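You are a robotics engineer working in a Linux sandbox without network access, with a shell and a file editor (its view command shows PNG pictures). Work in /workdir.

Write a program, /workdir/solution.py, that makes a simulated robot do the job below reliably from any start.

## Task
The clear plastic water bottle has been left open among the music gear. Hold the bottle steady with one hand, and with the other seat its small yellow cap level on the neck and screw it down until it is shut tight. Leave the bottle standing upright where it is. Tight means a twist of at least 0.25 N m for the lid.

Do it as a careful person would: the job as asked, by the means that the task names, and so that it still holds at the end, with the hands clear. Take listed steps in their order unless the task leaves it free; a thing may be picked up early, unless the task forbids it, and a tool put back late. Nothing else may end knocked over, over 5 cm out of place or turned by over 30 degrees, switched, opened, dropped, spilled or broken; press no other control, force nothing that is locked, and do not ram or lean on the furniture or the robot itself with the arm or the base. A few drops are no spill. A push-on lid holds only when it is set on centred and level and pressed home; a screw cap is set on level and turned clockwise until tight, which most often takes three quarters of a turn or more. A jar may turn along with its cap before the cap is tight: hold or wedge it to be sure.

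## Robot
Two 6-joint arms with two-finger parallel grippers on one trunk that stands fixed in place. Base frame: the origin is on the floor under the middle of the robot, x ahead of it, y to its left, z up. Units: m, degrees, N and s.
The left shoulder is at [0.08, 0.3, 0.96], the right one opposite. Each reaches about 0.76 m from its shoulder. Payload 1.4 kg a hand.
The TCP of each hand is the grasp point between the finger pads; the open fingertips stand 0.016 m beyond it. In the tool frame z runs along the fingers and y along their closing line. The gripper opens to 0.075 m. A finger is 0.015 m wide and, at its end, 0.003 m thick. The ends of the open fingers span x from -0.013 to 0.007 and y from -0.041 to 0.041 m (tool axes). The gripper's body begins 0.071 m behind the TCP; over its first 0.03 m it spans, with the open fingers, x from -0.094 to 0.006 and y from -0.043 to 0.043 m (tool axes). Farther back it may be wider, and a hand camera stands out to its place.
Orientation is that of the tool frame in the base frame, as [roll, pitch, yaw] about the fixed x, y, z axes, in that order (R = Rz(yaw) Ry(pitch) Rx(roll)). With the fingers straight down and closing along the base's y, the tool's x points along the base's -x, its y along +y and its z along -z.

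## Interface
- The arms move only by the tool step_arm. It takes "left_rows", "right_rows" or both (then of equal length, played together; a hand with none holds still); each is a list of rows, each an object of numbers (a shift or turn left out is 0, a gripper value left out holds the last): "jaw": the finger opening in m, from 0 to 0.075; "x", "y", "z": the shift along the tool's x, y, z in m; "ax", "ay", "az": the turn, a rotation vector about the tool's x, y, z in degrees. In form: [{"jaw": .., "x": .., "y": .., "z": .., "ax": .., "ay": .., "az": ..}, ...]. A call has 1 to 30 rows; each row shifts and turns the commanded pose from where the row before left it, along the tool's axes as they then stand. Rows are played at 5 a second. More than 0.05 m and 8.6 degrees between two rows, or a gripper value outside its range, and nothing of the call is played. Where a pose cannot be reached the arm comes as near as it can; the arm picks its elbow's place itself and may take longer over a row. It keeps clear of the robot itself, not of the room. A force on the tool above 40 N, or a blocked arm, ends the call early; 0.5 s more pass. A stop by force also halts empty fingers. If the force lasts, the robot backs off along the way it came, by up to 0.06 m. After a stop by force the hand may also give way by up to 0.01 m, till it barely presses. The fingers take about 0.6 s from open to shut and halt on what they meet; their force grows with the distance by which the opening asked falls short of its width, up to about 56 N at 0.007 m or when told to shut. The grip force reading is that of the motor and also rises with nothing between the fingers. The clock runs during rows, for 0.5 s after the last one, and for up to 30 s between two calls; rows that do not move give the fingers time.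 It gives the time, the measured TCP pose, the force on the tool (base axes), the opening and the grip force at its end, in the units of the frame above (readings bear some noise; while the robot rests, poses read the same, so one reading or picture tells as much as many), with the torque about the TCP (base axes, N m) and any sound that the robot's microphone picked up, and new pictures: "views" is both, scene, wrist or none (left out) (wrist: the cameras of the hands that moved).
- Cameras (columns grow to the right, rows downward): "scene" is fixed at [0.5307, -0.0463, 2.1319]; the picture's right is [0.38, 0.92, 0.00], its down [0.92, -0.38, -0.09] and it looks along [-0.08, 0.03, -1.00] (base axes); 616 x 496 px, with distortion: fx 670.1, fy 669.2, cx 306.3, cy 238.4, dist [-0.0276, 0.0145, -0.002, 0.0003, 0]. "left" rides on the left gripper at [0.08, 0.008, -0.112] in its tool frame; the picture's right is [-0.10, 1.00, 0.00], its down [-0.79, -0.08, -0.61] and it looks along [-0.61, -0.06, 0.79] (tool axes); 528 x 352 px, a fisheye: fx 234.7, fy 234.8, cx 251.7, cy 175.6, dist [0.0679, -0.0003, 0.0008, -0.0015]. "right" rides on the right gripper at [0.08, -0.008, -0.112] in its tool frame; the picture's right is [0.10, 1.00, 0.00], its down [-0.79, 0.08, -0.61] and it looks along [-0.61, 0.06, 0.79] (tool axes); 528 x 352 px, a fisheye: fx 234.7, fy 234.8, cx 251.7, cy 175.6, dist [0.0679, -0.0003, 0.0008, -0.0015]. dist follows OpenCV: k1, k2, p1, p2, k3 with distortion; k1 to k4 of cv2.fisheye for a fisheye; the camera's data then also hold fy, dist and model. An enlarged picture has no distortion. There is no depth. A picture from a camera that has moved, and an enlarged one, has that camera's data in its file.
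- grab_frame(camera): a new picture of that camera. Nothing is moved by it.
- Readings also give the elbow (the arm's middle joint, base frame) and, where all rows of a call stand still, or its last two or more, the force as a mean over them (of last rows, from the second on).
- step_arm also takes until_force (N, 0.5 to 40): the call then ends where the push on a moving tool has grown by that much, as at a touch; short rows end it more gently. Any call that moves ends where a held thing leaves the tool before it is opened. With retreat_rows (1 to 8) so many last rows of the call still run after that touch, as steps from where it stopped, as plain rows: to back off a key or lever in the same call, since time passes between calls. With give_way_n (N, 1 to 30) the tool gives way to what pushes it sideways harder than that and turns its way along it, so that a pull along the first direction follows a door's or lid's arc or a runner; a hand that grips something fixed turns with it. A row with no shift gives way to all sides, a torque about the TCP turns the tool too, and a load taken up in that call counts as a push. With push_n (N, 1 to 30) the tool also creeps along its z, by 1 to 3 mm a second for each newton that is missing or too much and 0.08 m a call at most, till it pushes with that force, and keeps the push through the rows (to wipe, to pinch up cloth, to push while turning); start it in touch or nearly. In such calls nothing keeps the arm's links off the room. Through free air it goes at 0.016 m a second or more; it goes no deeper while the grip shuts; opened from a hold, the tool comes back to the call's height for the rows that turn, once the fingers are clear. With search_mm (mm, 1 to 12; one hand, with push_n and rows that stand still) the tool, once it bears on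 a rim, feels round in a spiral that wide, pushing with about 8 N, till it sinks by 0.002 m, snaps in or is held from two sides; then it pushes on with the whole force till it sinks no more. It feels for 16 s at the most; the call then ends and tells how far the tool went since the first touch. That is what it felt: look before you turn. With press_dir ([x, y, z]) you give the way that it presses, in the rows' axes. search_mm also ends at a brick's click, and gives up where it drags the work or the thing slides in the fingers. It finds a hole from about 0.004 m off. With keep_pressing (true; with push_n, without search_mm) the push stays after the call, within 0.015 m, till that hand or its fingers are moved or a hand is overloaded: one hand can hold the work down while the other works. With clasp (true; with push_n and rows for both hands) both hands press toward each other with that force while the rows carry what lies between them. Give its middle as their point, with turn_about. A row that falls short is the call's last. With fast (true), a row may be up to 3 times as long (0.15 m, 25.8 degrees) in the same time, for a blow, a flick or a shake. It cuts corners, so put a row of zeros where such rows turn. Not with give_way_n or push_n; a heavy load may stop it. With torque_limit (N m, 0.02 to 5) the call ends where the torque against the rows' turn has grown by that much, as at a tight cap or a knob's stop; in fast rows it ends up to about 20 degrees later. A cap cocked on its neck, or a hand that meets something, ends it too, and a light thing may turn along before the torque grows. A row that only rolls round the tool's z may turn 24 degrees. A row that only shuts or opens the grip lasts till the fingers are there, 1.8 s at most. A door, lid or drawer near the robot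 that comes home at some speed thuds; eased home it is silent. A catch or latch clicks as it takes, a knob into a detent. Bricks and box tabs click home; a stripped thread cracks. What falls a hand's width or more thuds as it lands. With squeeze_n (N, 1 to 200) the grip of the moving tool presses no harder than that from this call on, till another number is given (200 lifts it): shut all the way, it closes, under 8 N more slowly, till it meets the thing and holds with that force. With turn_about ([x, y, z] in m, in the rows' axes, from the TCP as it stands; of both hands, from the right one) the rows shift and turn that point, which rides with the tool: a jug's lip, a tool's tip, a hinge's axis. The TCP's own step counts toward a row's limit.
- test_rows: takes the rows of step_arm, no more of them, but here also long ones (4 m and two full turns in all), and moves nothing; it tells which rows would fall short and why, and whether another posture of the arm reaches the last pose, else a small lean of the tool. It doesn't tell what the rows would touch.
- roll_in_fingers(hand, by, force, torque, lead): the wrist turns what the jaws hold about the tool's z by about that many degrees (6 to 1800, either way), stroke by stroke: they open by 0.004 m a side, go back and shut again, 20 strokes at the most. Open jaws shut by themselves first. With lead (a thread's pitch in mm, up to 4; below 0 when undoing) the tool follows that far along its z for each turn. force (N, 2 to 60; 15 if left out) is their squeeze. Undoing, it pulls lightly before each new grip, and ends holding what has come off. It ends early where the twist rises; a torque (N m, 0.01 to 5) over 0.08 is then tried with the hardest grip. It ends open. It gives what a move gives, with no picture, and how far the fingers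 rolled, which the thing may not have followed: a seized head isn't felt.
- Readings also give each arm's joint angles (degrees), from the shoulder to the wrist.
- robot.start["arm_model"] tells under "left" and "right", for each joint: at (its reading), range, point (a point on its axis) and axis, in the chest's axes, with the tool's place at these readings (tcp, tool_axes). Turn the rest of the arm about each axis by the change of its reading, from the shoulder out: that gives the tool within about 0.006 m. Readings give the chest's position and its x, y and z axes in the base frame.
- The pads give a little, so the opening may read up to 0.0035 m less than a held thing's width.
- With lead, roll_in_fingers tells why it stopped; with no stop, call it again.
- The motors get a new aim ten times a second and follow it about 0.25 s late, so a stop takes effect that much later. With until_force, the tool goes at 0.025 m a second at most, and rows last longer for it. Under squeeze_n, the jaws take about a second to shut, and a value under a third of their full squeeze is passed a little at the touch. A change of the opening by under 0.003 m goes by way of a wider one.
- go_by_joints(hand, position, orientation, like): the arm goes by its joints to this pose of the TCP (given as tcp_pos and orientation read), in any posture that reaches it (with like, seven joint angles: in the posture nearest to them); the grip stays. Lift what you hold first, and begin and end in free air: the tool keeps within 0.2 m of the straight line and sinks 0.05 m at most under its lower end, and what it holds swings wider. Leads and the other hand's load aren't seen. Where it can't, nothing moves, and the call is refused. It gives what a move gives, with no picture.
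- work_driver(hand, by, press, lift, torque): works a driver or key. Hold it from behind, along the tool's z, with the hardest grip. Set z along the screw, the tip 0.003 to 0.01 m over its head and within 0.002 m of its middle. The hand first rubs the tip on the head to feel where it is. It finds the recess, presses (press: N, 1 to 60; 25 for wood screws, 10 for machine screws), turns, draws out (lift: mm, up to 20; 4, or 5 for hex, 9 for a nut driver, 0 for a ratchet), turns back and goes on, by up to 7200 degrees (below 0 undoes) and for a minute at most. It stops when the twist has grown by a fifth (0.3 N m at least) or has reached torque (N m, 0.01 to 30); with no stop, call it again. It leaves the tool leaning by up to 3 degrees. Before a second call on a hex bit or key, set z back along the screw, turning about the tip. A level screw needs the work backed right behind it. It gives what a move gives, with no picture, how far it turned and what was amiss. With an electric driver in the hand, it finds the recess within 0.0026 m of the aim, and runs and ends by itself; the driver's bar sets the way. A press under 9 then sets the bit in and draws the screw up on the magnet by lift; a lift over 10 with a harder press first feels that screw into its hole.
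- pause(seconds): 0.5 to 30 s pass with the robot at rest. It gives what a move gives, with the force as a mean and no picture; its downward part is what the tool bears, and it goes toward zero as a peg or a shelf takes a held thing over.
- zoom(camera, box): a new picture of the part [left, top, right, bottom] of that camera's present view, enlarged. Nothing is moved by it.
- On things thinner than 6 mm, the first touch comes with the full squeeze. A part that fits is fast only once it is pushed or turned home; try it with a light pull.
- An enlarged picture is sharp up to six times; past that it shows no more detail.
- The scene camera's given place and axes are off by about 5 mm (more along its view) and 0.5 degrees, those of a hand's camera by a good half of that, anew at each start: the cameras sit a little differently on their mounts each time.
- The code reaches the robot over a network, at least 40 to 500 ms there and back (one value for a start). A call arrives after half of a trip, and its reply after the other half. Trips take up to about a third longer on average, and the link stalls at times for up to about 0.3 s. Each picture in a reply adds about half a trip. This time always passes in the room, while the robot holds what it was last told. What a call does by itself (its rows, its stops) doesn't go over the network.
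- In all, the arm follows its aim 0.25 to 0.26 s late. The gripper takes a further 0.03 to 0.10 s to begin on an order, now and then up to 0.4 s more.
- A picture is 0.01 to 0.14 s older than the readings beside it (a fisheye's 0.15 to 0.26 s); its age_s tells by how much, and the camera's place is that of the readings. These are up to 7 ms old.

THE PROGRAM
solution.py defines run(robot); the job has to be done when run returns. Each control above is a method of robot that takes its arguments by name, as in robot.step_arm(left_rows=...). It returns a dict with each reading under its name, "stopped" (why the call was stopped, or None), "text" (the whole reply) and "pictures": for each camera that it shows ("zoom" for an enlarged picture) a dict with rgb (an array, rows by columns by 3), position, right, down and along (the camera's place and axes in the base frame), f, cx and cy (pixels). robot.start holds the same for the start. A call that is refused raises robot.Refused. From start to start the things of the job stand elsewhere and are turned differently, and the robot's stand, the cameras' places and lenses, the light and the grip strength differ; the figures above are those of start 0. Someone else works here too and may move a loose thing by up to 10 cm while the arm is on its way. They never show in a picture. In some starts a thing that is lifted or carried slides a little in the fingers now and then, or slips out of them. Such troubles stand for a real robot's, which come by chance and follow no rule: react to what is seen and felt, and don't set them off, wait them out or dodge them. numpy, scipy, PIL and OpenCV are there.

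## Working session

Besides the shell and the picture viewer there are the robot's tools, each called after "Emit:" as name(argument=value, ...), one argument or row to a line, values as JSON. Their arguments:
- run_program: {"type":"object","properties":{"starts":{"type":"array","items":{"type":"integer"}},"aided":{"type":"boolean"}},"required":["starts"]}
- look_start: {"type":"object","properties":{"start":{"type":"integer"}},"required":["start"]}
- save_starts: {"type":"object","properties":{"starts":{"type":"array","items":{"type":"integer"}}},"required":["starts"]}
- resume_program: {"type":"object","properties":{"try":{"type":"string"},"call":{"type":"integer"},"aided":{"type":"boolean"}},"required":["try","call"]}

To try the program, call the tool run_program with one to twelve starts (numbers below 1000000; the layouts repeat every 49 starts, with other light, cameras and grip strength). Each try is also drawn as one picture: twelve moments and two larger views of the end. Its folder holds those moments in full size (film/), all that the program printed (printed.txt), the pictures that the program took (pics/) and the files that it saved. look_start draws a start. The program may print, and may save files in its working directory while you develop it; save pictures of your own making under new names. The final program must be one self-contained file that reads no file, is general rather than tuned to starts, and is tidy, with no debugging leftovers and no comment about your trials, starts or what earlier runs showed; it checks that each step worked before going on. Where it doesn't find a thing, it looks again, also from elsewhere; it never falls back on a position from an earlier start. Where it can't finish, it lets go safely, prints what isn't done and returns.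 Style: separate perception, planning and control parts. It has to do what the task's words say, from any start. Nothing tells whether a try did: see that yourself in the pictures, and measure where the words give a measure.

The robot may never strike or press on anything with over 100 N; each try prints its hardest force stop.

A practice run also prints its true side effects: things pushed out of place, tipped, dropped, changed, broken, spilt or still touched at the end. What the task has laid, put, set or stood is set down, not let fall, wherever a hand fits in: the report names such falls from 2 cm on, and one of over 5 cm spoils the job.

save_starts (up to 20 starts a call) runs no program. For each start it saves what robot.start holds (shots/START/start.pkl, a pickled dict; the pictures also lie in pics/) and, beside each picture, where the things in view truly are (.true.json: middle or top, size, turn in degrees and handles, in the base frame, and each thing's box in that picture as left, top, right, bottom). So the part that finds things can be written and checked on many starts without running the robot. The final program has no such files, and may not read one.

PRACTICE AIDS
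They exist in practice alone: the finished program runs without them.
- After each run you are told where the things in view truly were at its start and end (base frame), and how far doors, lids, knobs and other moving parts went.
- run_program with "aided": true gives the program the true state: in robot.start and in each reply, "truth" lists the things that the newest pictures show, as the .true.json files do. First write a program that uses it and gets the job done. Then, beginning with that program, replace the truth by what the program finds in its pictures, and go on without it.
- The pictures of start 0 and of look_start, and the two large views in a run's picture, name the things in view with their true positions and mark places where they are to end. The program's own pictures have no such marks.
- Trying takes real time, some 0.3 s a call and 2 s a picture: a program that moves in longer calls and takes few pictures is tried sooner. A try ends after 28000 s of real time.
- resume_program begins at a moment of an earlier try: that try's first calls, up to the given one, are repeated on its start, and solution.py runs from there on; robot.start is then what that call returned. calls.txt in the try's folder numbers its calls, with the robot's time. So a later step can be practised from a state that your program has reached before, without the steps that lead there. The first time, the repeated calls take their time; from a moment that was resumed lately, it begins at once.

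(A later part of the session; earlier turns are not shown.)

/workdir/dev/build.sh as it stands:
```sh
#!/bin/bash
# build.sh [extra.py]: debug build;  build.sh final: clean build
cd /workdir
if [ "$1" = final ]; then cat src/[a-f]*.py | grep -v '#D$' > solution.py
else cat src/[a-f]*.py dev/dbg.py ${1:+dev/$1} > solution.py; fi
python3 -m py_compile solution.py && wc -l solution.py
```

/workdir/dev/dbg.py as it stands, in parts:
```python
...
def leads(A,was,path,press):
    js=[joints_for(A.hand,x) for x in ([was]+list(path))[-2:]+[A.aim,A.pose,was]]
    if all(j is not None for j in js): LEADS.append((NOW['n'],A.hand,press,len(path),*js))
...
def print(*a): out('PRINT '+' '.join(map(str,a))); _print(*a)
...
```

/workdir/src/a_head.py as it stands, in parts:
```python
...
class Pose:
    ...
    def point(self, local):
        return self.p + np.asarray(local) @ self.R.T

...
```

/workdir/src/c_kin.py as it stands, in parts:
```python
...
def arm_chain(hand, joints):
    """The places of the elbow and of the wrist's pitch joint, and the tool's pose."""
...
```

View /workdir/runs/024_start30/film.png

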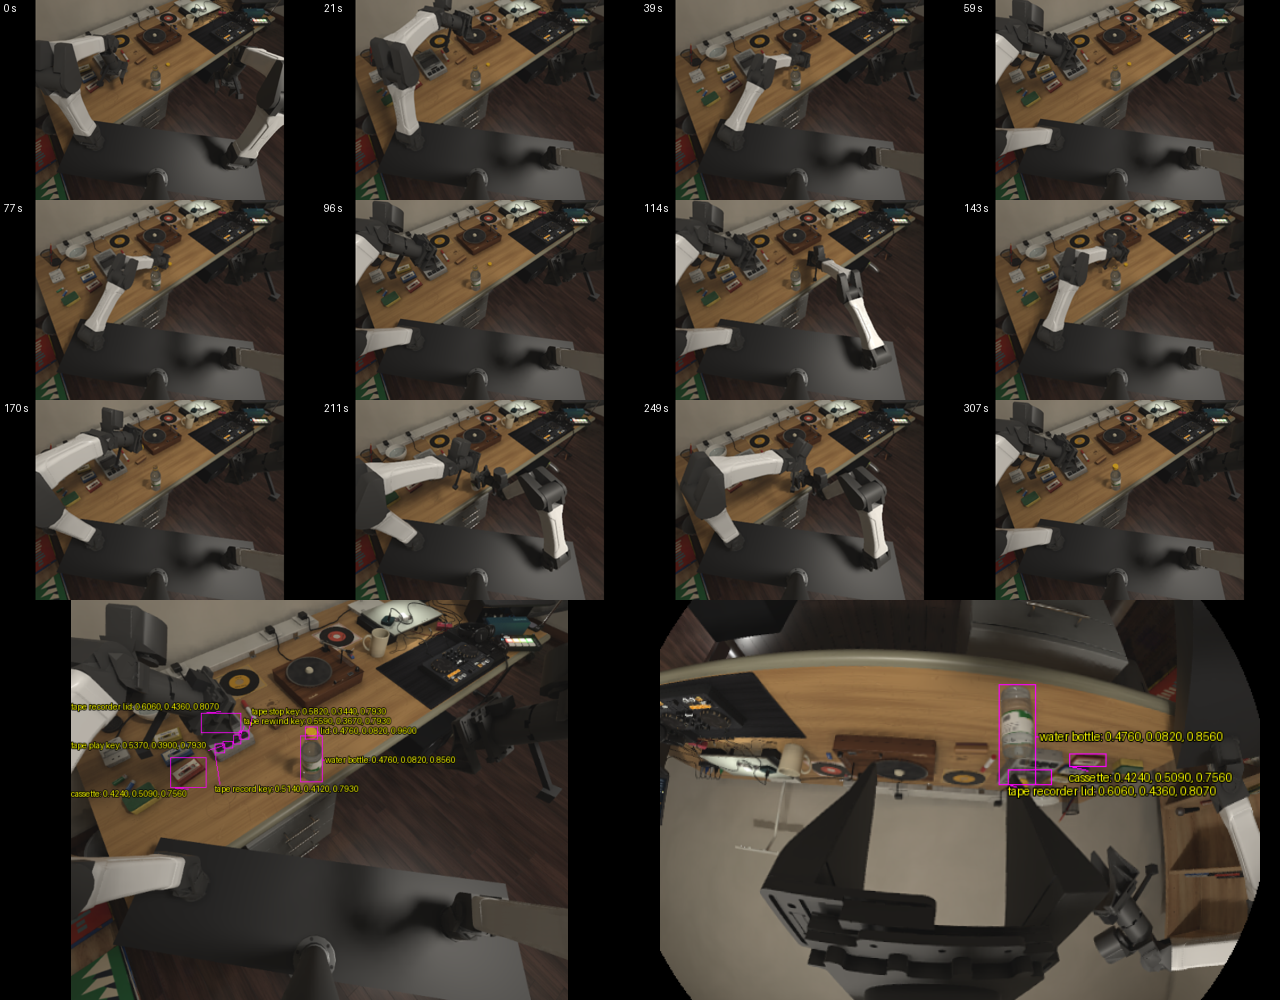

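```bash
cd /workdir && cp solution.py dev/safe_024.py && head -70 runs/024_start30/calls.txt | cut -c1-200; ls runs/024_start30/pics | head -80 | tr '\n' ' '; cat dev/show.py
```

```text
1 1.4 s step_arm
2 4.0 s step_arm
3 4.2 s zoom
4 6.9 s step_arm
5 8.3 s step_arm
6 10.9 s step_arm
7 11.1 s zoom
8 13.8 s step_arm
9 13.9 s zoom
10 14.2 s zoom
11 14.5 s zoom
12 14.7 s zoom
13 15.1 s zoom
14 15.5 s grab_frame
15 15.8 s grab_frame
16 16.0 s grab_frame
17 16.7 s zoom
18 17.4 s zoom
19 20.8 s step_arm
20 20.9 s zoom
21 24.0 s step_arm
22 24.1 s zoom
23 24.5 s zoom
24 27.9 s step_arm
25 28.0 s zoom
26 30.3 s step_arm
27 31.5 s step_arm
28 32.8 s step_arm
29 33.8 s step_arm
30 34.9 s step_arm
31 35.9 s step_arm
32 36.9 s step_arm
33 38.0 s step_arm
34 39.0 s step_arm
35 40.0 s step_arm
36 42.7 s step_arm
37 43.7 s step_arm
38 44.8 s step_arm
39 46.4 s step_arm
40 47.5 s step_arm
41 49.1 s step_arm
42 52.0 s step_arm
43 54.4 s step_arm
44 55.4 s step_arm
45 56.5 s step_arm
46 57.5 s step_arm
47 57.6 s zoom
48 57.9 s zoom
49 58.2 s zoom
50 58.4 s zoom
51 58.8 s zoom
52 59.2 s grab_frame
53 59.4 s grab_frame
54 59.6 s grab_frame
55 60.2 s zoom
56 60.9 s zoom
57 64.1 s step_arm
58 64.2 s zoom
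59 67.3 s step_arm
60 67.5 s zoom
61 67.8 s zoom
62 71.2 s step_arm
63 71.3 s zoom
64 72.9 s step_arm
65 74.5 s step_arm
66 77.2 s step_arm
67 78.2 s step_arm
68 79.4 s step_arm
69 80.7 s step_arm
70 81.7 s step_arm
000_left.json 000_left.png 000_right.json 000_right.png 000_scene.json 000_scene.png 003_zoom.json 003_zoom.png 008_zoom.json 008_zoom.png 011_zoom.json 011_zoom.png 012_zoom.json 012_zoom.png 013_zoom.json 013_zoom.png 014_zoom.json 014_zoom.png 015_zoom.json 015_zoom.png 016_scene.json 016_scene.png 017_left.json 017_left.png 018_right.json 018_right.png 019_zoom.json 019_zoom.png 020_zoom.json 020_zoom.png 023_zoom.json 023_zoom.png 025_zoom.json 025_zoom.png 026_zoom.json 026_zoom.png 029_zoom.json 029_zoom.png 056_zoom.json 056_zoom.png 057_zoom.json 057_zoom.png 058_zoom.json 058_zoom.png 059_zoom.json 059_zoom.png 060_zoom.json 060_zoom.png 061_scene.json 061_scene.png 062_left.json 062_left.png 063_right.json 063_right.png 064_zoom.json 064_zoom.png 065_zoom.json 065_zoom.png 067_zoom.json 067_zoom.png 070_zoom.json 070_zoom.png 071_zoom.json 071_zoom.png 074_zoom.json 074_zoom.png 091_zoom.json 091_zoom.png 092_zoom.json 092_zoom.png 093_zoom.json 093_zoom.png 094_zoom.json 094_zoom.png 095_zoom.json 095_zoom.png 096_zoom.json 096_zoom.png 097_zoom.json 097_zoom.png import sys,pickle,numpy as np,cv2,glob
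# usage: show.py out ncols scale run:call,call ...
out=sys.argv[1]; n=int(sys.argv[2]); sc=float(sys.argv[3]); ims=[]; cache={}
for a in sys.argv[4:]:
    run,tags=a.split(':')
    if run not in cache: cache[run]=pickle.load(open(f'runs/{run}/log.pkl','rb'))
    for tag in tags.split(','):
      for t,r in cache[run]:
        if t==tag:
            for k,p in r['pictures'].items():
                im=cv2.imdecode(p['rgb'],1)[...,::-1]; f=sc*500/max(im.shape); im=cv2.resize(im,None,fx=f,fy=f,interpolation=cv2.INTER_AREA)
                if p['position'][2]<1.4 and p['down'][2]>0: im=im[::-1,::-1]
                im=np.ascontiguousarray(im); cv2.putText(im,run[4:]+' '+tag,(5,18),0,0.5,(0,255,0),1); ims.append(im)
H=max(i.shape[0] for i in ims);W=max(i.shape[1] for i in ims)
ims=[cv2.copyMakeBorder(i,0,H-i.shape[0],0,W-i.shape[1],0) for i in ims]
while len(ims)%n: ims.append(np.zeros_like(ims[0]))
cv2.imwrite(out,np.vstack([np.hstack(ims[i:i+n]) for i in range(0,len(ims),n)]))
```

```bash
cd /workdir && dev/build.sh
```

```text
1411 solution.py
```

Emit:
run_program(
  starts=[29,30],
  aided=true,
)

```text
start 29: the program ran to its end; ended at 193 s after 155 calls; force stops 0; side effects: none; picture: runs/025_start29/film.png
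truly, at the start (base frame, m): water bottle middle [0.429, -0.043, 0.856], turned 175.0 degrees; tape record key middle [0.443, 0.342, 0.793], slid to -0.0 (shut 0.0, open 0.002); tape play key middle [0.466, 0.319, 0.793], slid to -0.0 (shut 0.0, open 0.002); tape rewind key middle [0.489, 0.296, 0.793], slid to -0.0 (shut 0.0, open 0.002); tape stop key middle [0.511, 0.274, 0.793], slid to -0.0 (shut 0.0, open 0.002); tape recorder lid middle [0.535, 0.365, 0.807], turned to -0.0 degrees (shut 0.0, open 100.0); cassette middle [0.354, 0.438, 0.756], turned -37.0 degrees; tape recorder middle [0.552, 0.382, 0.778], turned -45.0 degrees; cassette middle [0.421, 0.506, 0.756], turned -46.0 degrees; marker pen middle [0.661, 0.301, 0.759], turned 40.0 degrees; velvet record brush middle [0.629, 0.163, 0.763], turned -35.0 degrees; cassette middle [0.488, 0.573, 0.756], turned -55.0 degrees; sponge middle [0.23, 0.541, 0.766]; lid middle [0.615, -0.049, 0.756], turned -45.0 degrees; rechargeable battery middle [0.269, 0.61, 0.757], turned -5.0 degrees; rechargeable battery middle [0.289, 0.656, 0.757], turned -35.0 degrees
truly, at the end (base frame, m): water bottle middle [0.431, -0.044, 0.856], turned 173.0 degrees; lid middle [0.431, -0.044, 0.96], turned 71.0 degrees; tape record key middle [0.443, 0.342, 0.793], slid to -0.0 (shut 0.0, open 0.002); tape play key middle [0.466, 0.319, 0.793], slid to -0.0 (shut 0.0, open 0.002); tape rewind key middle [0.489, 0.296, 0.793], slid to -0.0 (shut 0.0, open 0.002); tape stop key middle [0.511, 0.274, 0.793], slid to -0.0 (shut 0.0, open 0.002); tape recorder lid middle [0.535, 0.365, 0.807], turned to -0.0 degrees (shut 0.0, open 100.0); cassette middle [0.354, 0.438, 0.756], turned -37.0 degrees; tape recorder middle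 [0.552, 0.382, 0.778], turned -45.0 degrees; cassette middle [0.421, 0.506, 0.756], turned -46.0 degrees; velvet record brush middle [0.629, 0.163, 0.763], turned -35.0 degrees; marker pen middle [0.661, 0.301, 0.759], turned 40.0 degrees; sponge middle [0.23, 0.541, 0.766]
truly, parts that move: tape record key slides from 0 (shut) to 2 (open) mm: -0 at the start, -0 to -0 on the way, -0 at the end; tape play key slides from 0 (shut) to 2 (open) mm: -0 at the start, -0 to -0 on the way, -0 at the end; tape rewind key slides from 0 (shut) to 2 (open) mm: -0 at the start, -0 to -0 on the way, -0 at the end; tape stop key slides from 0 (shut) to 2 (open) mm: -0 at the start, -0 to -0 on the way, -0 at the end; tape recorder lid turns from 0 (shut) to 100 (open) degrees: -0 at the start, -0 to -0 on the way, -0 at the end; speed switch slides from 0 (shut) to 30 (open) mm: 0 at the start, 0 to 0 on the way, 0 at the end; platter turns from 0 (shut) to 360 (open) degrees: -0 at the start, -0 to -0 on the way, -0 at the end; record player start key slides from 0 (shut) to 2 (open) mm: -0 at the start, -0 to -0 on the way, -0 at the end
The cap is screwed on tight.
The bottle stands free.
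calls 155 clock 192.6

start 30: the program ran to its end; ended at 201 s after 173 calls; force stops 0; side effects: none; picture: runs/025_start30/film.png
truly, at the start (base frame, m): water bottle middle [0.473, 0.083, 0.856], turned -101.0 degrees; tape record key middle [0.514, 0.412, 0.793], slid to -0.0 (shut 0.0, open 0.002); tape play key middle [0.537, 0.39, 0.793], slid to -0.0 (shut 0.0, open 0.002); tape rewind key middle [0.559, 0.367, 0.793], slid to -0.0 (shut 0.0, open 0.002); tape stop key middle [0.582, 0.344, 0.793], slid to -0.0 (shut 0.0, open 0.002); cassette middle [0.424, 0.509, 0.756], turned -37.0 degrees; tape recorder lid middle [0.606, 0.436, 0.807], turned to -0.0 degrees (shut 0.0, open 100.0); tape recorder middle [0.622, 0.453, 0.778], turned -45.0 degrees; cassette middle [0.491, 0.576, 0.756], turned -46.0 degrees; velvet record brush middle [0.7, 0.233, 0.763], turned -35.0 degrees; sponge middle [0.301, 0.612, 0.766]; marker pen middle [0.732, 0.371, 0.759], turned 40.0 degrees; cassette middle [0.559, 0.643, 0.756], turned -55.0 degrees; top desk drawers desk drawer middle [0.495, 0.255, 0.504], slid to 0.0 (shut 0.0, open 0.385); rechargeable battery middle [0.34, 0.681, 0.757], turned -5.0 degrees; lid middle [0.686, 0.021, 0.756], turned -45.0 degrees
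truly, at the end (base frame, m): water bottle middle [0.473, 0.083, 0.856], turned -101.0 degrees; tape record key middle [0.514, 0.412, 0.793], slid to -0.0 (shut 0.0, open 0.002); tape play key middle [0.537, 0.39, 0.793], slid to -0.0 (shut 0.0, open 0.002); tape rewind key middle [0.559, 0.367, 0.793], slid to -0.0 (shut 0.0, open 0.002); tape stop key middle [0.582, 0.344, 0.793], slid to -0.0 (shut 0.0, open 0.002); tape recorder lid middle [0.606, 0.436, 0.807], turned to -0.0 degrees (shut 0.0, open 100.0); cassette middle [0.424, 0.509, 0.756], turned -37.0 degrees
truly, parts that move: tape record key slides from 0 (shut) to 2 (open) mm: -0 at the start, -0 to -0 on the way, -0 at the end; tape play key slides from 0 (shut) to 2 (open) mm: -0 at the start, -0 to -0 on the way, -0 at the end; tape rewind key slides from 0 (shut) to 2 (open) mm: -0 at the start, -0 to -0 on the way, -0 at the end; tape stop key slides from 0 (shut) to 2 (open) mm: -0 at the start, -0 to -0 on the way, -0 at the end; tape recorder lid turns from 0 (shut) to 100 (open) degrees: -0 at the start, -0 to -0 on the way, -0 at the end; top desk drawers desk drawer slides from 0 (shut) to 385 (open) mm: 0 at the start, 0 to 0 on the way, 0 at the end; platter turns from 0 (shut) to 360 (open) degrees: -0 at the start, -0 to -0 on the way, -0 at the end; record player start key slides from 0 (shut) to 2 (open) mm: -0 at the start, -0 to -0 on the way, -0 at the end
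Setback: the fingers missed the cap.
Setback: the cap is no longer where it was seen.
Setback: the cap is no longer where it was seen.
Setback: the cap is no longer where it was seen.
Setback: the cap is no longer where it was seen.
Setback: the fingers missed the cap.
Setback: stopped in row 1 (left hand): the arm was blocked; the commanded pose is now the measured one.
Not done: the cap is not screwed on tight.
The bottle stands free.
calls 173 clock 200.3
```

```bash
cd /workdir && grep -v '  turn' runs/025_start30/trace.txt | cut -c1-200 | head -150
```

```text
  3   4.1 calibrated left 1.000 [-4.9 0.8 1.2]
  7  10.9 calibrated right 0.968 [-0.9 -0.4 -0.9]
 10  13.7 sight scene cap_outline 0.931 [682.0 34.0 750.0] [688.5 34.3 741.0] [681.4 34.2 750.0]
 10  13.7 survey cap [681.4 34.2 750.0] | w[473 83 856] y-101 t0 l[686 21 756] y-45 t0
 12  13.7 sight scene ring_outline 0.356 [667.0 331.0 750.0] [661.4 336.7 747.2] [654.8 339.5 750.0]
 13  13.7 sight scene ring_outline 0.714 [460.0 89.5 750.0] [467.8 98.2 752.8] [470.4 93.7 750.0]
 13  13.7 survey bottle [470.4 93.7 750.0] | w[473 83 856] y-101 t0 l[686 21 756] y-45 t0
 13  13.7 plan 0.011 Pinch(left az-48 l54 b0)
 16  13.7 shift Pinch(left az-38 l54 b-12) [690.5 68.0 750.0]
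 17  13.7 sight scene ring_outline 0.705 [470.4 93.7 750.0] [468.0 97.3 751.9] [470.4 93.7 750.0]
 18  13.7 sight right label_outline 0.734 [470.4 93.7 750.0] [483.4 85.8 765.8] [478.0 80.1 750.0]
 20  20.9 sight scene ring_outline 0.714 [468.0 97.3 751.9] [467.8 99.0 752.0] [470.4 93.7 750.0]
 21  24.1 low       l p[670.7 60.6 820.0] e[-0.6 3.0 3.7]  F[-6 2 1] T[0.06 0.12 -0.04] g44.0 el39
 22  24.1 sight scene ring_outline 0.724 [468.0 97.3 751.9] [467.4 99.1 751.9] [470.3 93.7 750.0]
 23  24.1 fit cap_outline 0.682 [687.6 23.1 736.3] [6.2 -11.0 -21.7] [4.4 0.1]
 25  28.1 fit cap_outline 0.461 [689.7 29.8 741.1] [2.1 6.6 4.8] [10.5 -4.4]
 26  29.9 TEXT left hand out of reach, approached as far as the arm can: row 3 (row 3: the arm is stretched; short by 0.004 m and 2.0 degrees)
 27  30.7 anchored [2.8 -0.7 8.0]
 28  31.6 TEXT left hand out of reach, approached as far as the arm can: row 1 (row 1: the arm is stretched; short by 0.004 m and 0.0 degrees)
 29  32.4 anchored [0.6 -0.1 -1.2]
 29  32.4 at cap    l p[678.5 36.7 764.9] e[0.6 -0.1 -1.2] miss[-5.5 -1.1 2.0] 3.8 F[0 -1 -0] T[-0.02 0.02 -0.01] g44.0 el-1
 30  35.1 TRUTH lid [0.686, 0.021, 0.756] -> [0.706, 0.007, 0.756] tilt 0
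 30  35.1 pinched   l p[676.4 37.4 766.9] e[-1.5 0.6 0.8]  F[0 0 0] T[0.02 0.15 0.00] g0.0 el-1
 30  35.1 PRINT Setback: the fingers missed the cap.
 42  49.9 sight scene cap_outline 0.941 [701.5 20.5 750.0] [707.6 20.3 742.1] [701.2 20.3 750.0]
 42  49.9 survey cap [701.2 20.3 750.0] | w[473 83 856] y-101 t0 l[706 7 756] y-5 t0
 44  49.9 sight scene ring_outline 0.346 [667.0 331.0 750.0] [662.5 337.5 746.2] [655.1 339.5 750.0]
 45  49.9 sight scene ring_outline 0.714 [460.0 89.5 750.0] [467.7 98.2 752.9] [470.4 93.7 750.0]
 45  49.9 survey bottle [470.4 93.7 750.0] | w[473 83 856] y-101 t0 l[706 7 756] y-5 t0
 45  49.9 plan -0.001 Pinch(left az-44 l54 b0)
 48  49.9 shift Pinch(left az-34 l54 b-12) [685.6 78.2 750.0]
 49  49.9 sight scene ring_outline 0.705 [470.4 93.7 750.0] [468.0 97.4 751.9] [470.4 93.7 750.0]
 50  49.9 sight right label_outline 0.745 [470.4 93.7 750.0] [482.3 87.0 765.7] [476.9 81.2 750.0]
 52  56.8 sight scene ring_outline 0.714 [468.0 97.4 751.9] [467.2 99.1 752.0] [470.4 93.7 750.0]
 53  60.0 low       l p[682.9 61.7 819.3] e[-0.7 3.5 3.0]  F[0 1 1] T[0.04 0.12 -0.04] g44.0 el36
 54  60.0 sight scene ring_outline 0.733 [468.0 97.4 751.9] [468.2 99.0 751.5] [470.4 93.7 750.0]
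 55  60.0 fit cap_outline 0.722 [708.0 9.3 735.0] [6.8 -11.0 -23.0] [4.5 0.5]
 56  63.8 TEXT left hand out of reach, approached as far as the arm can: row 5 (row 5: the arm is stretched; short by 0.004 m and 0.0 degrees)
 57  64.7 anchored [-7.2 2.0 -13.8]
 58  64.7 fit cap_outline 0.424 [706.9 3.5 735.8] [-1.1 -5.7 0.7] [5.5 -3.0]
 58  64.7 PRINT Setback: the cap is no longer where it was seen.
 67  76.6 sight scene cap_outline 0.933 [701.5 20.5 750.0] [707.5 20.3 742.1] [701.2 20.3 750.0]
 67  76.6 survey cap [701.2 20.3 750.0] | w[473 83 856] y-101 t0 l[706 7 756] y-5 t0
 69  76.6 sight scene ring_outline 0.389 [668.5 331.0 750.0] [664.2 335.8 745.6] [655.3 339.3 750.0]
 70  76.6 sight scene ring_outline 0.733 [460.0 89.5 750.0] [468.0 98.3 752.7] [470.5 93.7 750.0]
 70  76.6 survey bottle [470.5 93.7 750.0] | w[473 83 856] y-101 t0 l[706 7 756] y-5 t0
 70  76.6 plan -0.001 Pinch(left az-44 l54 b0)
 73  76.6 shift Pinch(left az-34 l54 b-12) [685.6 78.2 750.0]
 74  76.6 sight scene ring_outline 0.705 [470.5 93.7 750.0] [467.9 97.4 752.0] [470.4 93.7 750.0]
 75  76.6 sight right label_outline 0.741 [470.5 93.7 750.0] [482.2 87.5 765.9] [476.8 81.5 750.0]
 77  83.5 sight scene ring_outline 0.743 [467.9 97.4 752.0] [467.2 99.2 751.8] [470.3 93.7 750.0]
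 78  86.8 low       l p[678.4 59.3 818.9] e[-5.2 1.1 2.6]  F[-7 3 2] T[0.04 0.09 -0.03] g44.0 el38
 79  86.8 sight scene ring_outline 0.724 [467.9 97.4 752.0] [468.2 99.1 751.6] [470.4 93.7 750.0]
 80  86.8 fit cap_outline 0.743 [708.1 9.0 734.5] [6.9 -11.3 -23.5] [4.5 0.7]
 81  90.7 TEXT left hand out of reach, approached as far as the arm can: row 6 (row 6: the arm is stretched; short by 0.011 m and 1.0 degrees)
 82  91.6 anchored [-5.1 3.1 -13.5]
 83  91.6 fit cap_outline 0.412 [702.7 5.3 728.5] [-5.4 -3.7 -6.1] [7.0 -4.3]
 83  91.6 PRINT Setback: the cap is no longer where it was seen.
 92 103.5 sight scene cap_outline 0.925 [701.5 20.5 750.0] [707.2 20.3 742.4] [701.1 20.3 750.0]
 92 103.5 survey cap [701.1 20.3 750.0] | w[473 83 856] y-101 t0 l[706 7 756] y-5 t0
 94 103.5 sight scene ring_outline 0.354 [667.0 331.0 750.0] [662.0 336.1 746.8] [654.9 339.5 750.0]
 95 103.5 sight scene ring_outline 0.714 [460.0 89.5 750.0] [467.7 98.2 752.8] [470.4 93.7 750.0]
 95 103.5 survey bottle [470.4 93.7 750.0] | w[473 83 856] y-101 t0 l[706 7 756] y-5 t0
 95 103.5 plan -0.001 Pinch(left az-44 l54 b0)
 98 103.5 shift Pinch(left az-34 l54 b-12) [685.6 78.3 750.0]
 99 103.5 sight scene ring_outline 0.705 [470.4 93.7 750.0] [468.0 97.3 752.0] [470.4 93.7 750.0]
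100 103.5 sight right label_outline 0.735 [470.4 93.7 750.0] [482.2 86.3 766.7] [476.6 80.0 750.0]
102 110.6 sight scene ring_outline 0.714 [468.0 97.3 752.0] [467.4 98.9 752.1] [470.3 93.7 750.0]
103 113.9 low       l p[681.2 57.4 819.4] e[-2.4 -0.9 3.1]  F[-6 1 2] T[0.04 0.07 -0.04] g44.0 el36
104 113.9 sight scene ring_outline 0.733 [468.0 97.3 752.0] [468.1 99.0 751.7] [470.4 93.7 750.0]
105 113.9 fit cap_outline 0.755 [708.1 9.2 734.9] [7.0 -11.1 -23.1] [4.4 0.5]
106 118.0 TEXT left hand out of reach, approached as far as the arm can: row 5 (row 5: the arm is stretched; short by 0.005 m and 0.0 degrees)
107 118.9 anchored [-9.2 3.8 -25.0]
108 118.9 fit cap_outline 0.448 [710.1 3.1 730.9] [2.0 -6.1 -3.9] [3.7 4.1]
108 118.9 PRINT Setback: the cap is no longer where it was seen.
117 130.7 sight scene cap_outline 0.925 [701.5 20.5 750.0] [707.6 20.3 742.0] [701.2 20.3 750.0]
117 130.7 survey cap [701.2 20.3 750.0] | w[473 83 856] y-101 t0 l[706 7 756] y-5 t0
119 130.7 sight scene ring_outline 0.361 [667.0 331.0 750.0] [662.8 336.9 745.9] [655.2 339.4 750.0]
120 130.7 sight scene ring_outline 0.724 [460.0 89.5 750.0] [468.0 98.2 752.8] [470.5 93.7 750.0]
120 130.7 survey bottle [470.5 93.7 750.0] | w[473 83 856] y-101 t0 l[706 7 756] y-5 t0
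120 130.7 plan -0.001 Pinch(left az-44 l54 b0)
123 130.7 shift Pinch(left az-34 l54 b-12) [685.7 78.3 750.0]
124 130.7 sight scene ring_outline 0.714 [470.5 93.7 750.0] [468.3 97.2 752.3] [470.4 93.7 750.0]
125 130.7 sight right label_outline 0.724 [470.5 93.7 750.0] [482.0 87.0 766.1] [476.4 81.0 750.0]
127 138.0 sight scene ring_outline 0.714 [468.3 97.2 752.3] [467.9 98.9 752.0] [470.4 93.7 750.0]
128 141.2 low       l p[680.1 61.6 819.8] e[-3.5 3.4 3.5]  F[-7 1 0] T[0.03 0.09 -0.04] g44.0 el37
129 141.2 sight scene ring_outline 0.733 [468.3 97.2 752.3] [468.5 99.1 751.7] [470.4 93.7 750.0]
130 141.2 fit cap_outline 0.742 [708.0 9.3 734.8] [6.8 -11.0 -23.2] [4.5 0.6]
131 145.6 TEXT left hand out of reach, approached as far as the arm can: row 6 (row 6: the arm is stretched; short by 0.004 m and 0.0 degrees)
132 146.5 anchored [-5.3 3.3 -16.5]
133 146.5 fit cap_outline 0.440 [711.5 4.2 729.3] [3.5 -5.1 -5.5] [2.9 2.0]
133 146.5 PRINT Setback: the cap is no longer where it was seen.
142 158.7 sight scene cap_outline 0.933 [701.5 20.5 750.0] [707.6 20.3 742.1] [701.2 20.3 750.0]
142 158.7 survey cap [701.2 20.3 750.0] | w[473 83 856] y-101 t0 l[706 7 756] y-5 t0
144 158.7 sight scene ring_outline 0.388 [668.5 331.0 750.0] [665.4 336.5 744.4] [655.6 339.5 750.0]
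145 158.7 sight scene ring_outline 0.724 [460.0 89.5 750.0] [467.8 98.3 752.8] [470.4 93.7 750.0]
145 158.7 survey bottle [470.4 93.7 750.0] | w[473 83 856] y-101 t0 l[706 7 756] y-5 t0
145 158.7 plan -0.001 Pinch(left az-44 l54 b0)
148 158.7 shift Pinch(left az-34 l54 b-12) [685.6 78.3 750.0]
149 158.7 sight scene ring_outline 0.705 [470.4 93.7 750.0] [468.0 97.2 752.0] [470.4 93.7 750.0]
150 158.7 sight right label_outline 0.735 [470.4 93.7 750.0] [484.0 85.5 766.2] [478.4 79.5 750.0]
152 165.9 sight scene ring_outline 0.724 [468.0 97.2 752.0] [467.6 99.0 752.1] [470.4 93.7 750.0]
153 169.1 low       l p[682.8 60.2 821.8] e[-0.8 1.9 5.5]  F[-5 1 2] T[0.04 0.12 -0.02] g44.0 el36
154 169.1 sight scene ring_outline 0.733 [468.0 97.2 752.0] [468.5 99.0 751.6] [470.4 93.7 750.0]
155 169.1 fit cap_outline 0.758 [708.0 9.2 734.7] [6.9 -11.2 -23.3] [4.4 0.6]
156 173.3 TEXT left hand out of reach, approached as far as the arm can: row 6 (row 6: the arm is stretched; short by 0.01 m and 1.0 degrees)
157 174.2 anchored [7.5 -1.8 28.1]
158 174.2 fit cap_outline 0.863 [708.0 12.2 753.2] [-0.1 3.1 18.4] [2.9 0.4]
160 180.5 at cap    l p[710.1 18.4 816.8] e[11.4 -2.8 43.5] miss[11.4 -2.8 43.5] 4.6 F[-3 2 7] T[0.14 -0.07 0.08] g44.0 el-1
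161 183.1 TRUTH lid [0.706, 0.007, 0.756] -> [0.724, -0.001, 0.756] tilt 0
161 183.1 pinched   l p[690.2 26.9 753.1] e[-8.5 5.7 -20.2]  F[3 -1 -3] T[0.03 0.16 0.00] g0.0 el3
161 183.1 PRINT Setback: the fingers missed the cap.
163 185.7 STOPPED stopped in row 1 (left hand): the arm was blocked; the commanded pose is now the measured one
164 186.6 anchored [4.6 -1.4 11.5]
164 186.6 PRINT Setback: stopped in row 1 (left hand): the arm was blocked; the commanded pose is now the measured one.
172 200.3 PRINT Not done: the cap is not screwed on tight.
173 200.3 sight scene ring_outline 0.724 [470.4 93.7 750.0] [467.5 97.0 752.7] [470.3 93.7 750.0]
173 200.3 PRINT The bottle stands free.
```

```bash
cd /workdir && python3 dev/show.py /tmp/a.png 3 0.9 025_start30:23,25,55,58,108,158; cat dev/ov.py dev/cases.py | head -120
```

```text
import sys,pickle,re; sys.path.insert(0,'dev')
def say(*a,**k): pass
for f in ('a_head','b_percep'): exec(open(f'src/{f}.py').read())
np.set_printoptions(precision=1,suppress=True,linewidth=200)
_c={}
def get(run,n):
    if run not in _c: _c[run]=dict(pickle.load(open(f'runs/{run}/log.pkl','rb')))
    p=dict(list(_c[run][str(n)]['pictures'].values())[0]); p['rgb']=cv2.imdecode(p['rgb'],1); return View(p)
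def traced(run,n,name):
    for l in open(f'runs/{run}/trace.txt'):
        w=l.split()
        if w[0]==str(n) and w[2]=='fit' and w[3]==name:
            a=[np.array(x.split(),float) for x in re.findall(r'\[([^]]*)\]',l)]
            return upright(a[0]/1e3,unit(np.append(np.radians(a[2]),1)))
def draw(v,outline,pose,height):
    im=np.clip(v.rgb*1.6,0,255).astype(np.uint8).copy(); sc=v.scale(pose.point(height*UP)); reach=max(.0003*sc,3)
    for e in outline(v,pose):
        px=v.project(pose.point(e.points)); off,cl=find_edges(v,e,px,reach,True)
        for p,o,c in zip(px,off,cl):
            cv2.circle(im,tuple(map(int,p)),2,(0,255,0) if c>.6 and abs(o)<max(.00025*sc,1.2) else (255,0,0) if c>.6 else (0,100,255),-1)
    if v.eye[2]<1.4 and v.axes[1][2]>0: im=im[::-1,::-1]
    return cv2.resize(im,(500,500))[...,::-1]
if __name__=='__main__':
    ims=[]
    for run,n,o,h,r,t in (('022_start11017',49,cap_outline,CAP.height,.007,4),('022_start3008',124,ring_outline,.2,.006,3),('022_start3008',177,ring_outline,.2,.006,3)):
        v=get(run,n); pr=traced(run,n,o.__name__)
        for k in (1,2.5):
            f=fit_outline(v,o,pr,h,r*k,r*.75*k,t*k); print(run,n,k,f.support,(f.pose.point(h*UP)-pr.point(h*UP))*1e3,np.degrees(f.pose.axis[:2]))
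        ims.append(draw(v,o,f.pose,h))
    cv2.imwrite('dev/t.png',np.hstack(ims))
# collect the logged close looks as (run, call, outline name, live support, live pose)
import glob,re,pickle,sys; sys.path.insert(0,'dev')
from ov import *
def cases(names,runs='runs/0[12][789012]_*'):
    for d in sorted(glob.glob(runs)):
        try: T=open(d+'/trace.txt').read().split('\n')
        except OSError: continue
        for l in T:
            w=l.split()
            if len(w)>4 and w[2]=='fit' and w[3] in names:
                a=[np.array(x.split(),float) for x in re.findall(r'\[([^]]*)\]',l)]
                yield d[5:],int(w[0]),w[3],float(w[4]),upright(a[0]/1e3,unit(np.append(np.radians(a[2]),1)))
```

View /tmp/a.png

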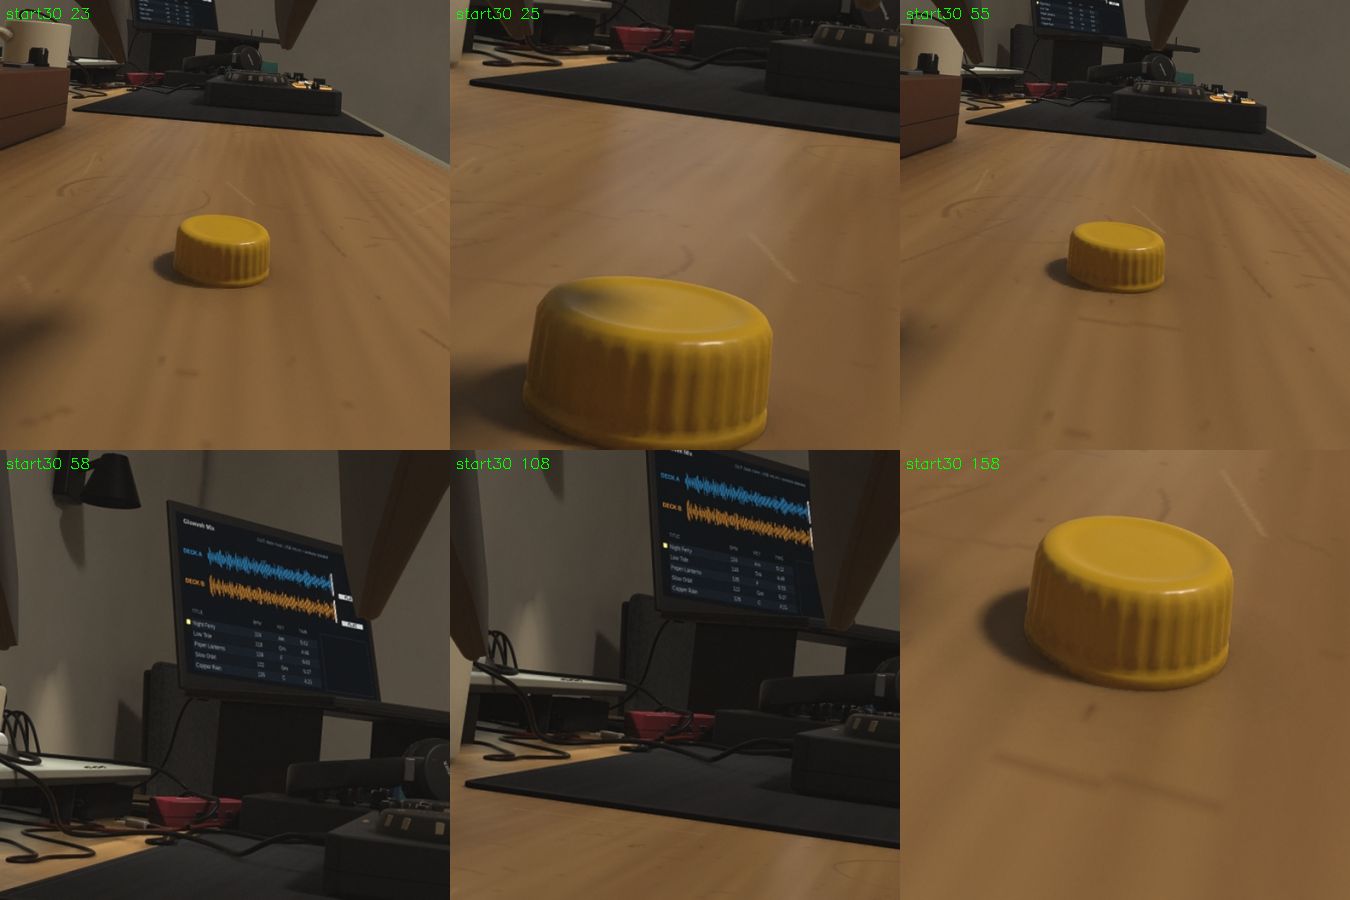

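```bash
cd /workdir && cat > /tmp/q.py <<'E'
import pickle,numpy as np,sys
def say(*a,**k): pass
for f in ('a_head','b_percep','c_kin','d_plan'): exec(open(f'src/{f}.py').read())
np.set_printoptions(precision=1,suppress=True,linewidth=200)
L=pickle.load(open('runs/025_start30/leads.pkl','rb'))
for l in L:
    if l[0] in (21,24,26,53,56): 
        print(l[:4]); 
        for n,j in zip(('prev','goal','aim','pose','was'),l[4:]): print('   ',n,j,arm_chain(l[1],j)[2].p*1e3)
log=dict(pickle.load(open('runs/025_start30/log.pkl','rb')))
for n in ('23','25','55','58'):
    p=log[n]['pictures']['zoom']; print(n,{k:(np.array(v)*1e3 if k in('position','along') else v) for k,v in p.items() if k!='rgb'})
for n,l in enumerate(L):
    if l[0]==24:
        T=arm_chain('left',l[7])[2]; print('cam from pose',T.point([.08,.008,-.112])*1e3)
E
python3 /tmp/q.py; sed -n 20,32p runs/025_start30/calls.txt
```

```text
(21, 'left', 0.0, 10)
    prev [-14.9  61.9  43.4  23.7  25.6   4.7] [664.1  67.8 841.2]
    goal [-15.6  66.1  40.4  22.4  25.1   4.2] [669.6  60.  819.7]
    aim [-15.8  66.9  39.7  21.9  24.8   4. ] [671.3  57.6 816.3]
    pose [-15.5  66.6  39.   23.6  25.3   4.5] [670.7  60.6 820. ]
    was [-8.5 40.1 37.9 53.8 30.5  9.5] [ 614.8  138.  1034.6]
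(24, 'left', 0.0, 5)
    prev [-17.9  75.7  26.2  28.3  20.2  -1.4] [679.5  38.4 791.7]
    goal [-18.5  78.8  21.2  30.4  19.   -2.9] [681.7  32.8 784.6]
    aim [-18.7  79.6  20.5  30.9  18.7  -3.1] [679.9  31.5 778.7]
    pose [-18.5  80.5  18.   32.4  19.   -2.6] [682.7  32.6 782.5]
    was [-15.5  66.6  39.   23.6  25.3   4.5] [670.7  60.6 820. ]
(53, 'left', 0.0, 10)
    prev [-15.3  63.6  40.4  23.6  21.7   1.3] [676.1  68.3 841.2]
    goal [-15.9  68.1  36.7  22.8  21.2   0.9] [682.   60.6 819.7]
    aim [-16.1  68.9  36.   22.3  20.9   0.6] [683.6  58.2 816.3]
    pose [-15.7  68.3  36.4  22.8  21.6   1.1] [682.9  61.7 819.3]
    was [-9.2 39.6 39.7 50.2 26.6  5.6] [ 622.8  137.1 1034.2]
23 {'position': array([567.6, 151.6, 818.3]), 'right': array([ 0.7,  0.7, -0.1]), 'down': array([0.1, 0.1, 1. ]), 'along': array([ 751.3, -658.6,   43.3]), 'f': 618.9, 'cx': 283.4, 'cy': 524.0, 'age_s': 0.165}
25 {'position': array([570.7, 112.4, 787.9]), 'right': array([ 0.6,  0.8, -0.2]), 'down': array([0.1, 0.1, 1. ]), 'along': array([ 816.6, -576.8,  -20.7]), 'f': 1296.5, 'cx': 231.7, 'cy': 630.8, 'age_s': 0.174}
55 {'position': array([573.1, 144.1, 816.2]), 'right': array([ 0.6,  0.8, -0.1]), 'down': array([0. , 0.1, 1. ]), 'along': array([ 800.8, -596.7,   51. ]), 'f': 675.2, 'cx': 325.9, 'cy': 529.5, 'age_s': 0.177}
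58 {'position': array([569.2, 108.3, 772.8]), 'right': array([ 0.5,  0.8, -0.2]), 'down': array([0.2, 0.1, 1. ]), 'along': array([ 847.7, -526.2,  -67.5]), 'f': 1356.6, 'cx': 298.4, 'cy': 448.8, 'age_s': 0.175}
cam from pose [570.9 112.9 790.2]
20 21.0 s zoom
21 24.1 s step_arm
22 24.2 s zoom
23 24.7 s zoom
24 28.1 s step_arm
25 28.2 s zoom
26 29.9 s step_arm
27 30.7 s go_by_joints
28 31.6 s step_arm
29 32.4 s go_by_joints
30 35.1 s step_arm
31 36.1 s step_arm
32 37.1 s step_arm
```

```bash
cd /workdir && cat dev/t_m.py dev/lay.py; time python3 dev/t_m.py
```

```text
import sys; sys.path.insert(0,'dev')
def say(*a,**k): pass
for f in ('a_head','b_percep','c_kin','d_plan'): exec(open(f'src/{f}.py').read())
from lay import layout
for s in range(49):
    B,C=layout(s); foot=np.array([*B[:2],.75]); cap=upright([*C[:2],.75]); o=[]
    for h in HANDS:
        w,p=plan_pick(cap,foot,[(h,54.)]); o.append('%s cap%3.0f pick%3.0f'%(h[0],capping_margin(h,54,foot)*1e3,w*1e3))
    print('%2d'%s,*o,end=' | ' if s%3<2 else '\n')
import json,glob,numpy as np,pickle
def layout(s):
    B=C=None
    for f in glob.glob(f'/workdir/shots/{s}/pics/*.true.json'):
        for t in json.load(open(f))['things']:
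            if t['name']=='water bottle': B=np.array([*t['centre'][:2],.75])
            if t['name']=='lid': C=np.array([*t['centre'][:2],.75])
    if C is None:
        for f in glob.glob(f'/workdir/shots/{s}/pics/*.true.json'):
            for t in json.load(open(f))['things']:
                if t['name']=='tape recorder': C=np.array([t['centre'][0]+.063,t['centre'][1]-.431,.75])
    return B,C
 0 l cap 42 pick-13 r cap 42 pick 24 |  1 l cap 42 pick 10 r cap 41 pick 30 |  2 l cap 42 pick 24 r cap 42 pick -3
 3 l cap 42 pick-50 r cap 42 pick 30 |  4 l cap 42 pick -5 r cap 42 pick 29 |  5 l cap 42 pick 11 r cap-50 pick 18
 6 l cap 42 pick 10 r cap 42 pick  6 |  7 l cap 42 pick 18 r cap 42 pick -6 |  8 l cap 42 pick-16 r cap 15 pick  3
 9 l cap 41 pick 30 r cap 42 pick 20 | 10 l cap 42 pick 12 r cap 42 pick 30 | 11 l cap 42 pick-50 r cap 42 pick 30
12 l cap 42 pick 30 r cap 40 pick 30 | 13 l cap 42 pick 13 r cap 41 pick  6 | 14 l cap 42 pick 29 r cap 40 pick 30
15 l cap 42 pick-50 r cap 42 pick 30 | 16 l cap 42 pick 10 r cap 42 pick  6 | 17 l cap 42 pick 13 r cap 41 pick  6
18 l cap 42 pick 24 r cap 42 pick 30 | 19 l cap 42 pick-25 r cap  9 pick -9 | 20 l cap -3 pick-12 r cap 42 pick-13
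21 l cap 42 pick -9 r cap 42 pick 29 | 22 l cap 42 pick 20 r cap 42 pick 15 | 23 l cap 41 pick 30 r cap 42 pick 29
24 l cap-50 pick -2 r cap 42 pick -8 | 25 l cap 42 pick-30 r cap 42 pick 30 | 26 l cap 42 pick 24 r cap 42 pick-18
27 l cap 42 pick-13 r cap 35 pick 17 | 28 l cap 42 pick  1 r cap 42 pick 12 | 29 l cap 40 pick 30 r cap 41 pick 30
30 l cap 42 pick  8 r cap 41 pick  6 | 31 l cap 42 pick 24 r cap 41 pick 30 | 32 l cap 42 pick 18 r cap-50 pick  6
33 l cap 42 pick  6 r cap 42 pick-30 | 34 l cap 42 pick 20 r cap 41 pick  6 | 35 l cap 42 pick -2 r cap 20 pick 26
36 l cap 42 pick 30 r cap 42 pick  3 | 37 l cap  2 pick 30 r cap 42 pick 20 | 38 l cap 42 pick 21 r cap 42 pick 22
39 l cap 42 pick  8 r cap 17 pick  6 | 40 l cap 41 pick 21 r cap 42 pick 29 | 41 l cap 42 pick  7 r cap 29 pick  6
42 l cap 41 pick 30 r cap 41 pick 30 | 43 l cap 42 pick 30 r cap 42 pick 11 | 44 l cap 41 pick -2 r cap 41 pick 30
45 l cap 42 pick 29 r cap 41 pick 30 | 46 l cap 42 pick 24 r cap 41 pick 30 | 47 l cap 40 pick 30 r cap 41 pick 29
48 l cap 42 pick-50 r cap 42 pick 30 | 
real	0m0.818s
user	0m0.950s
sys	0m0.060s
```

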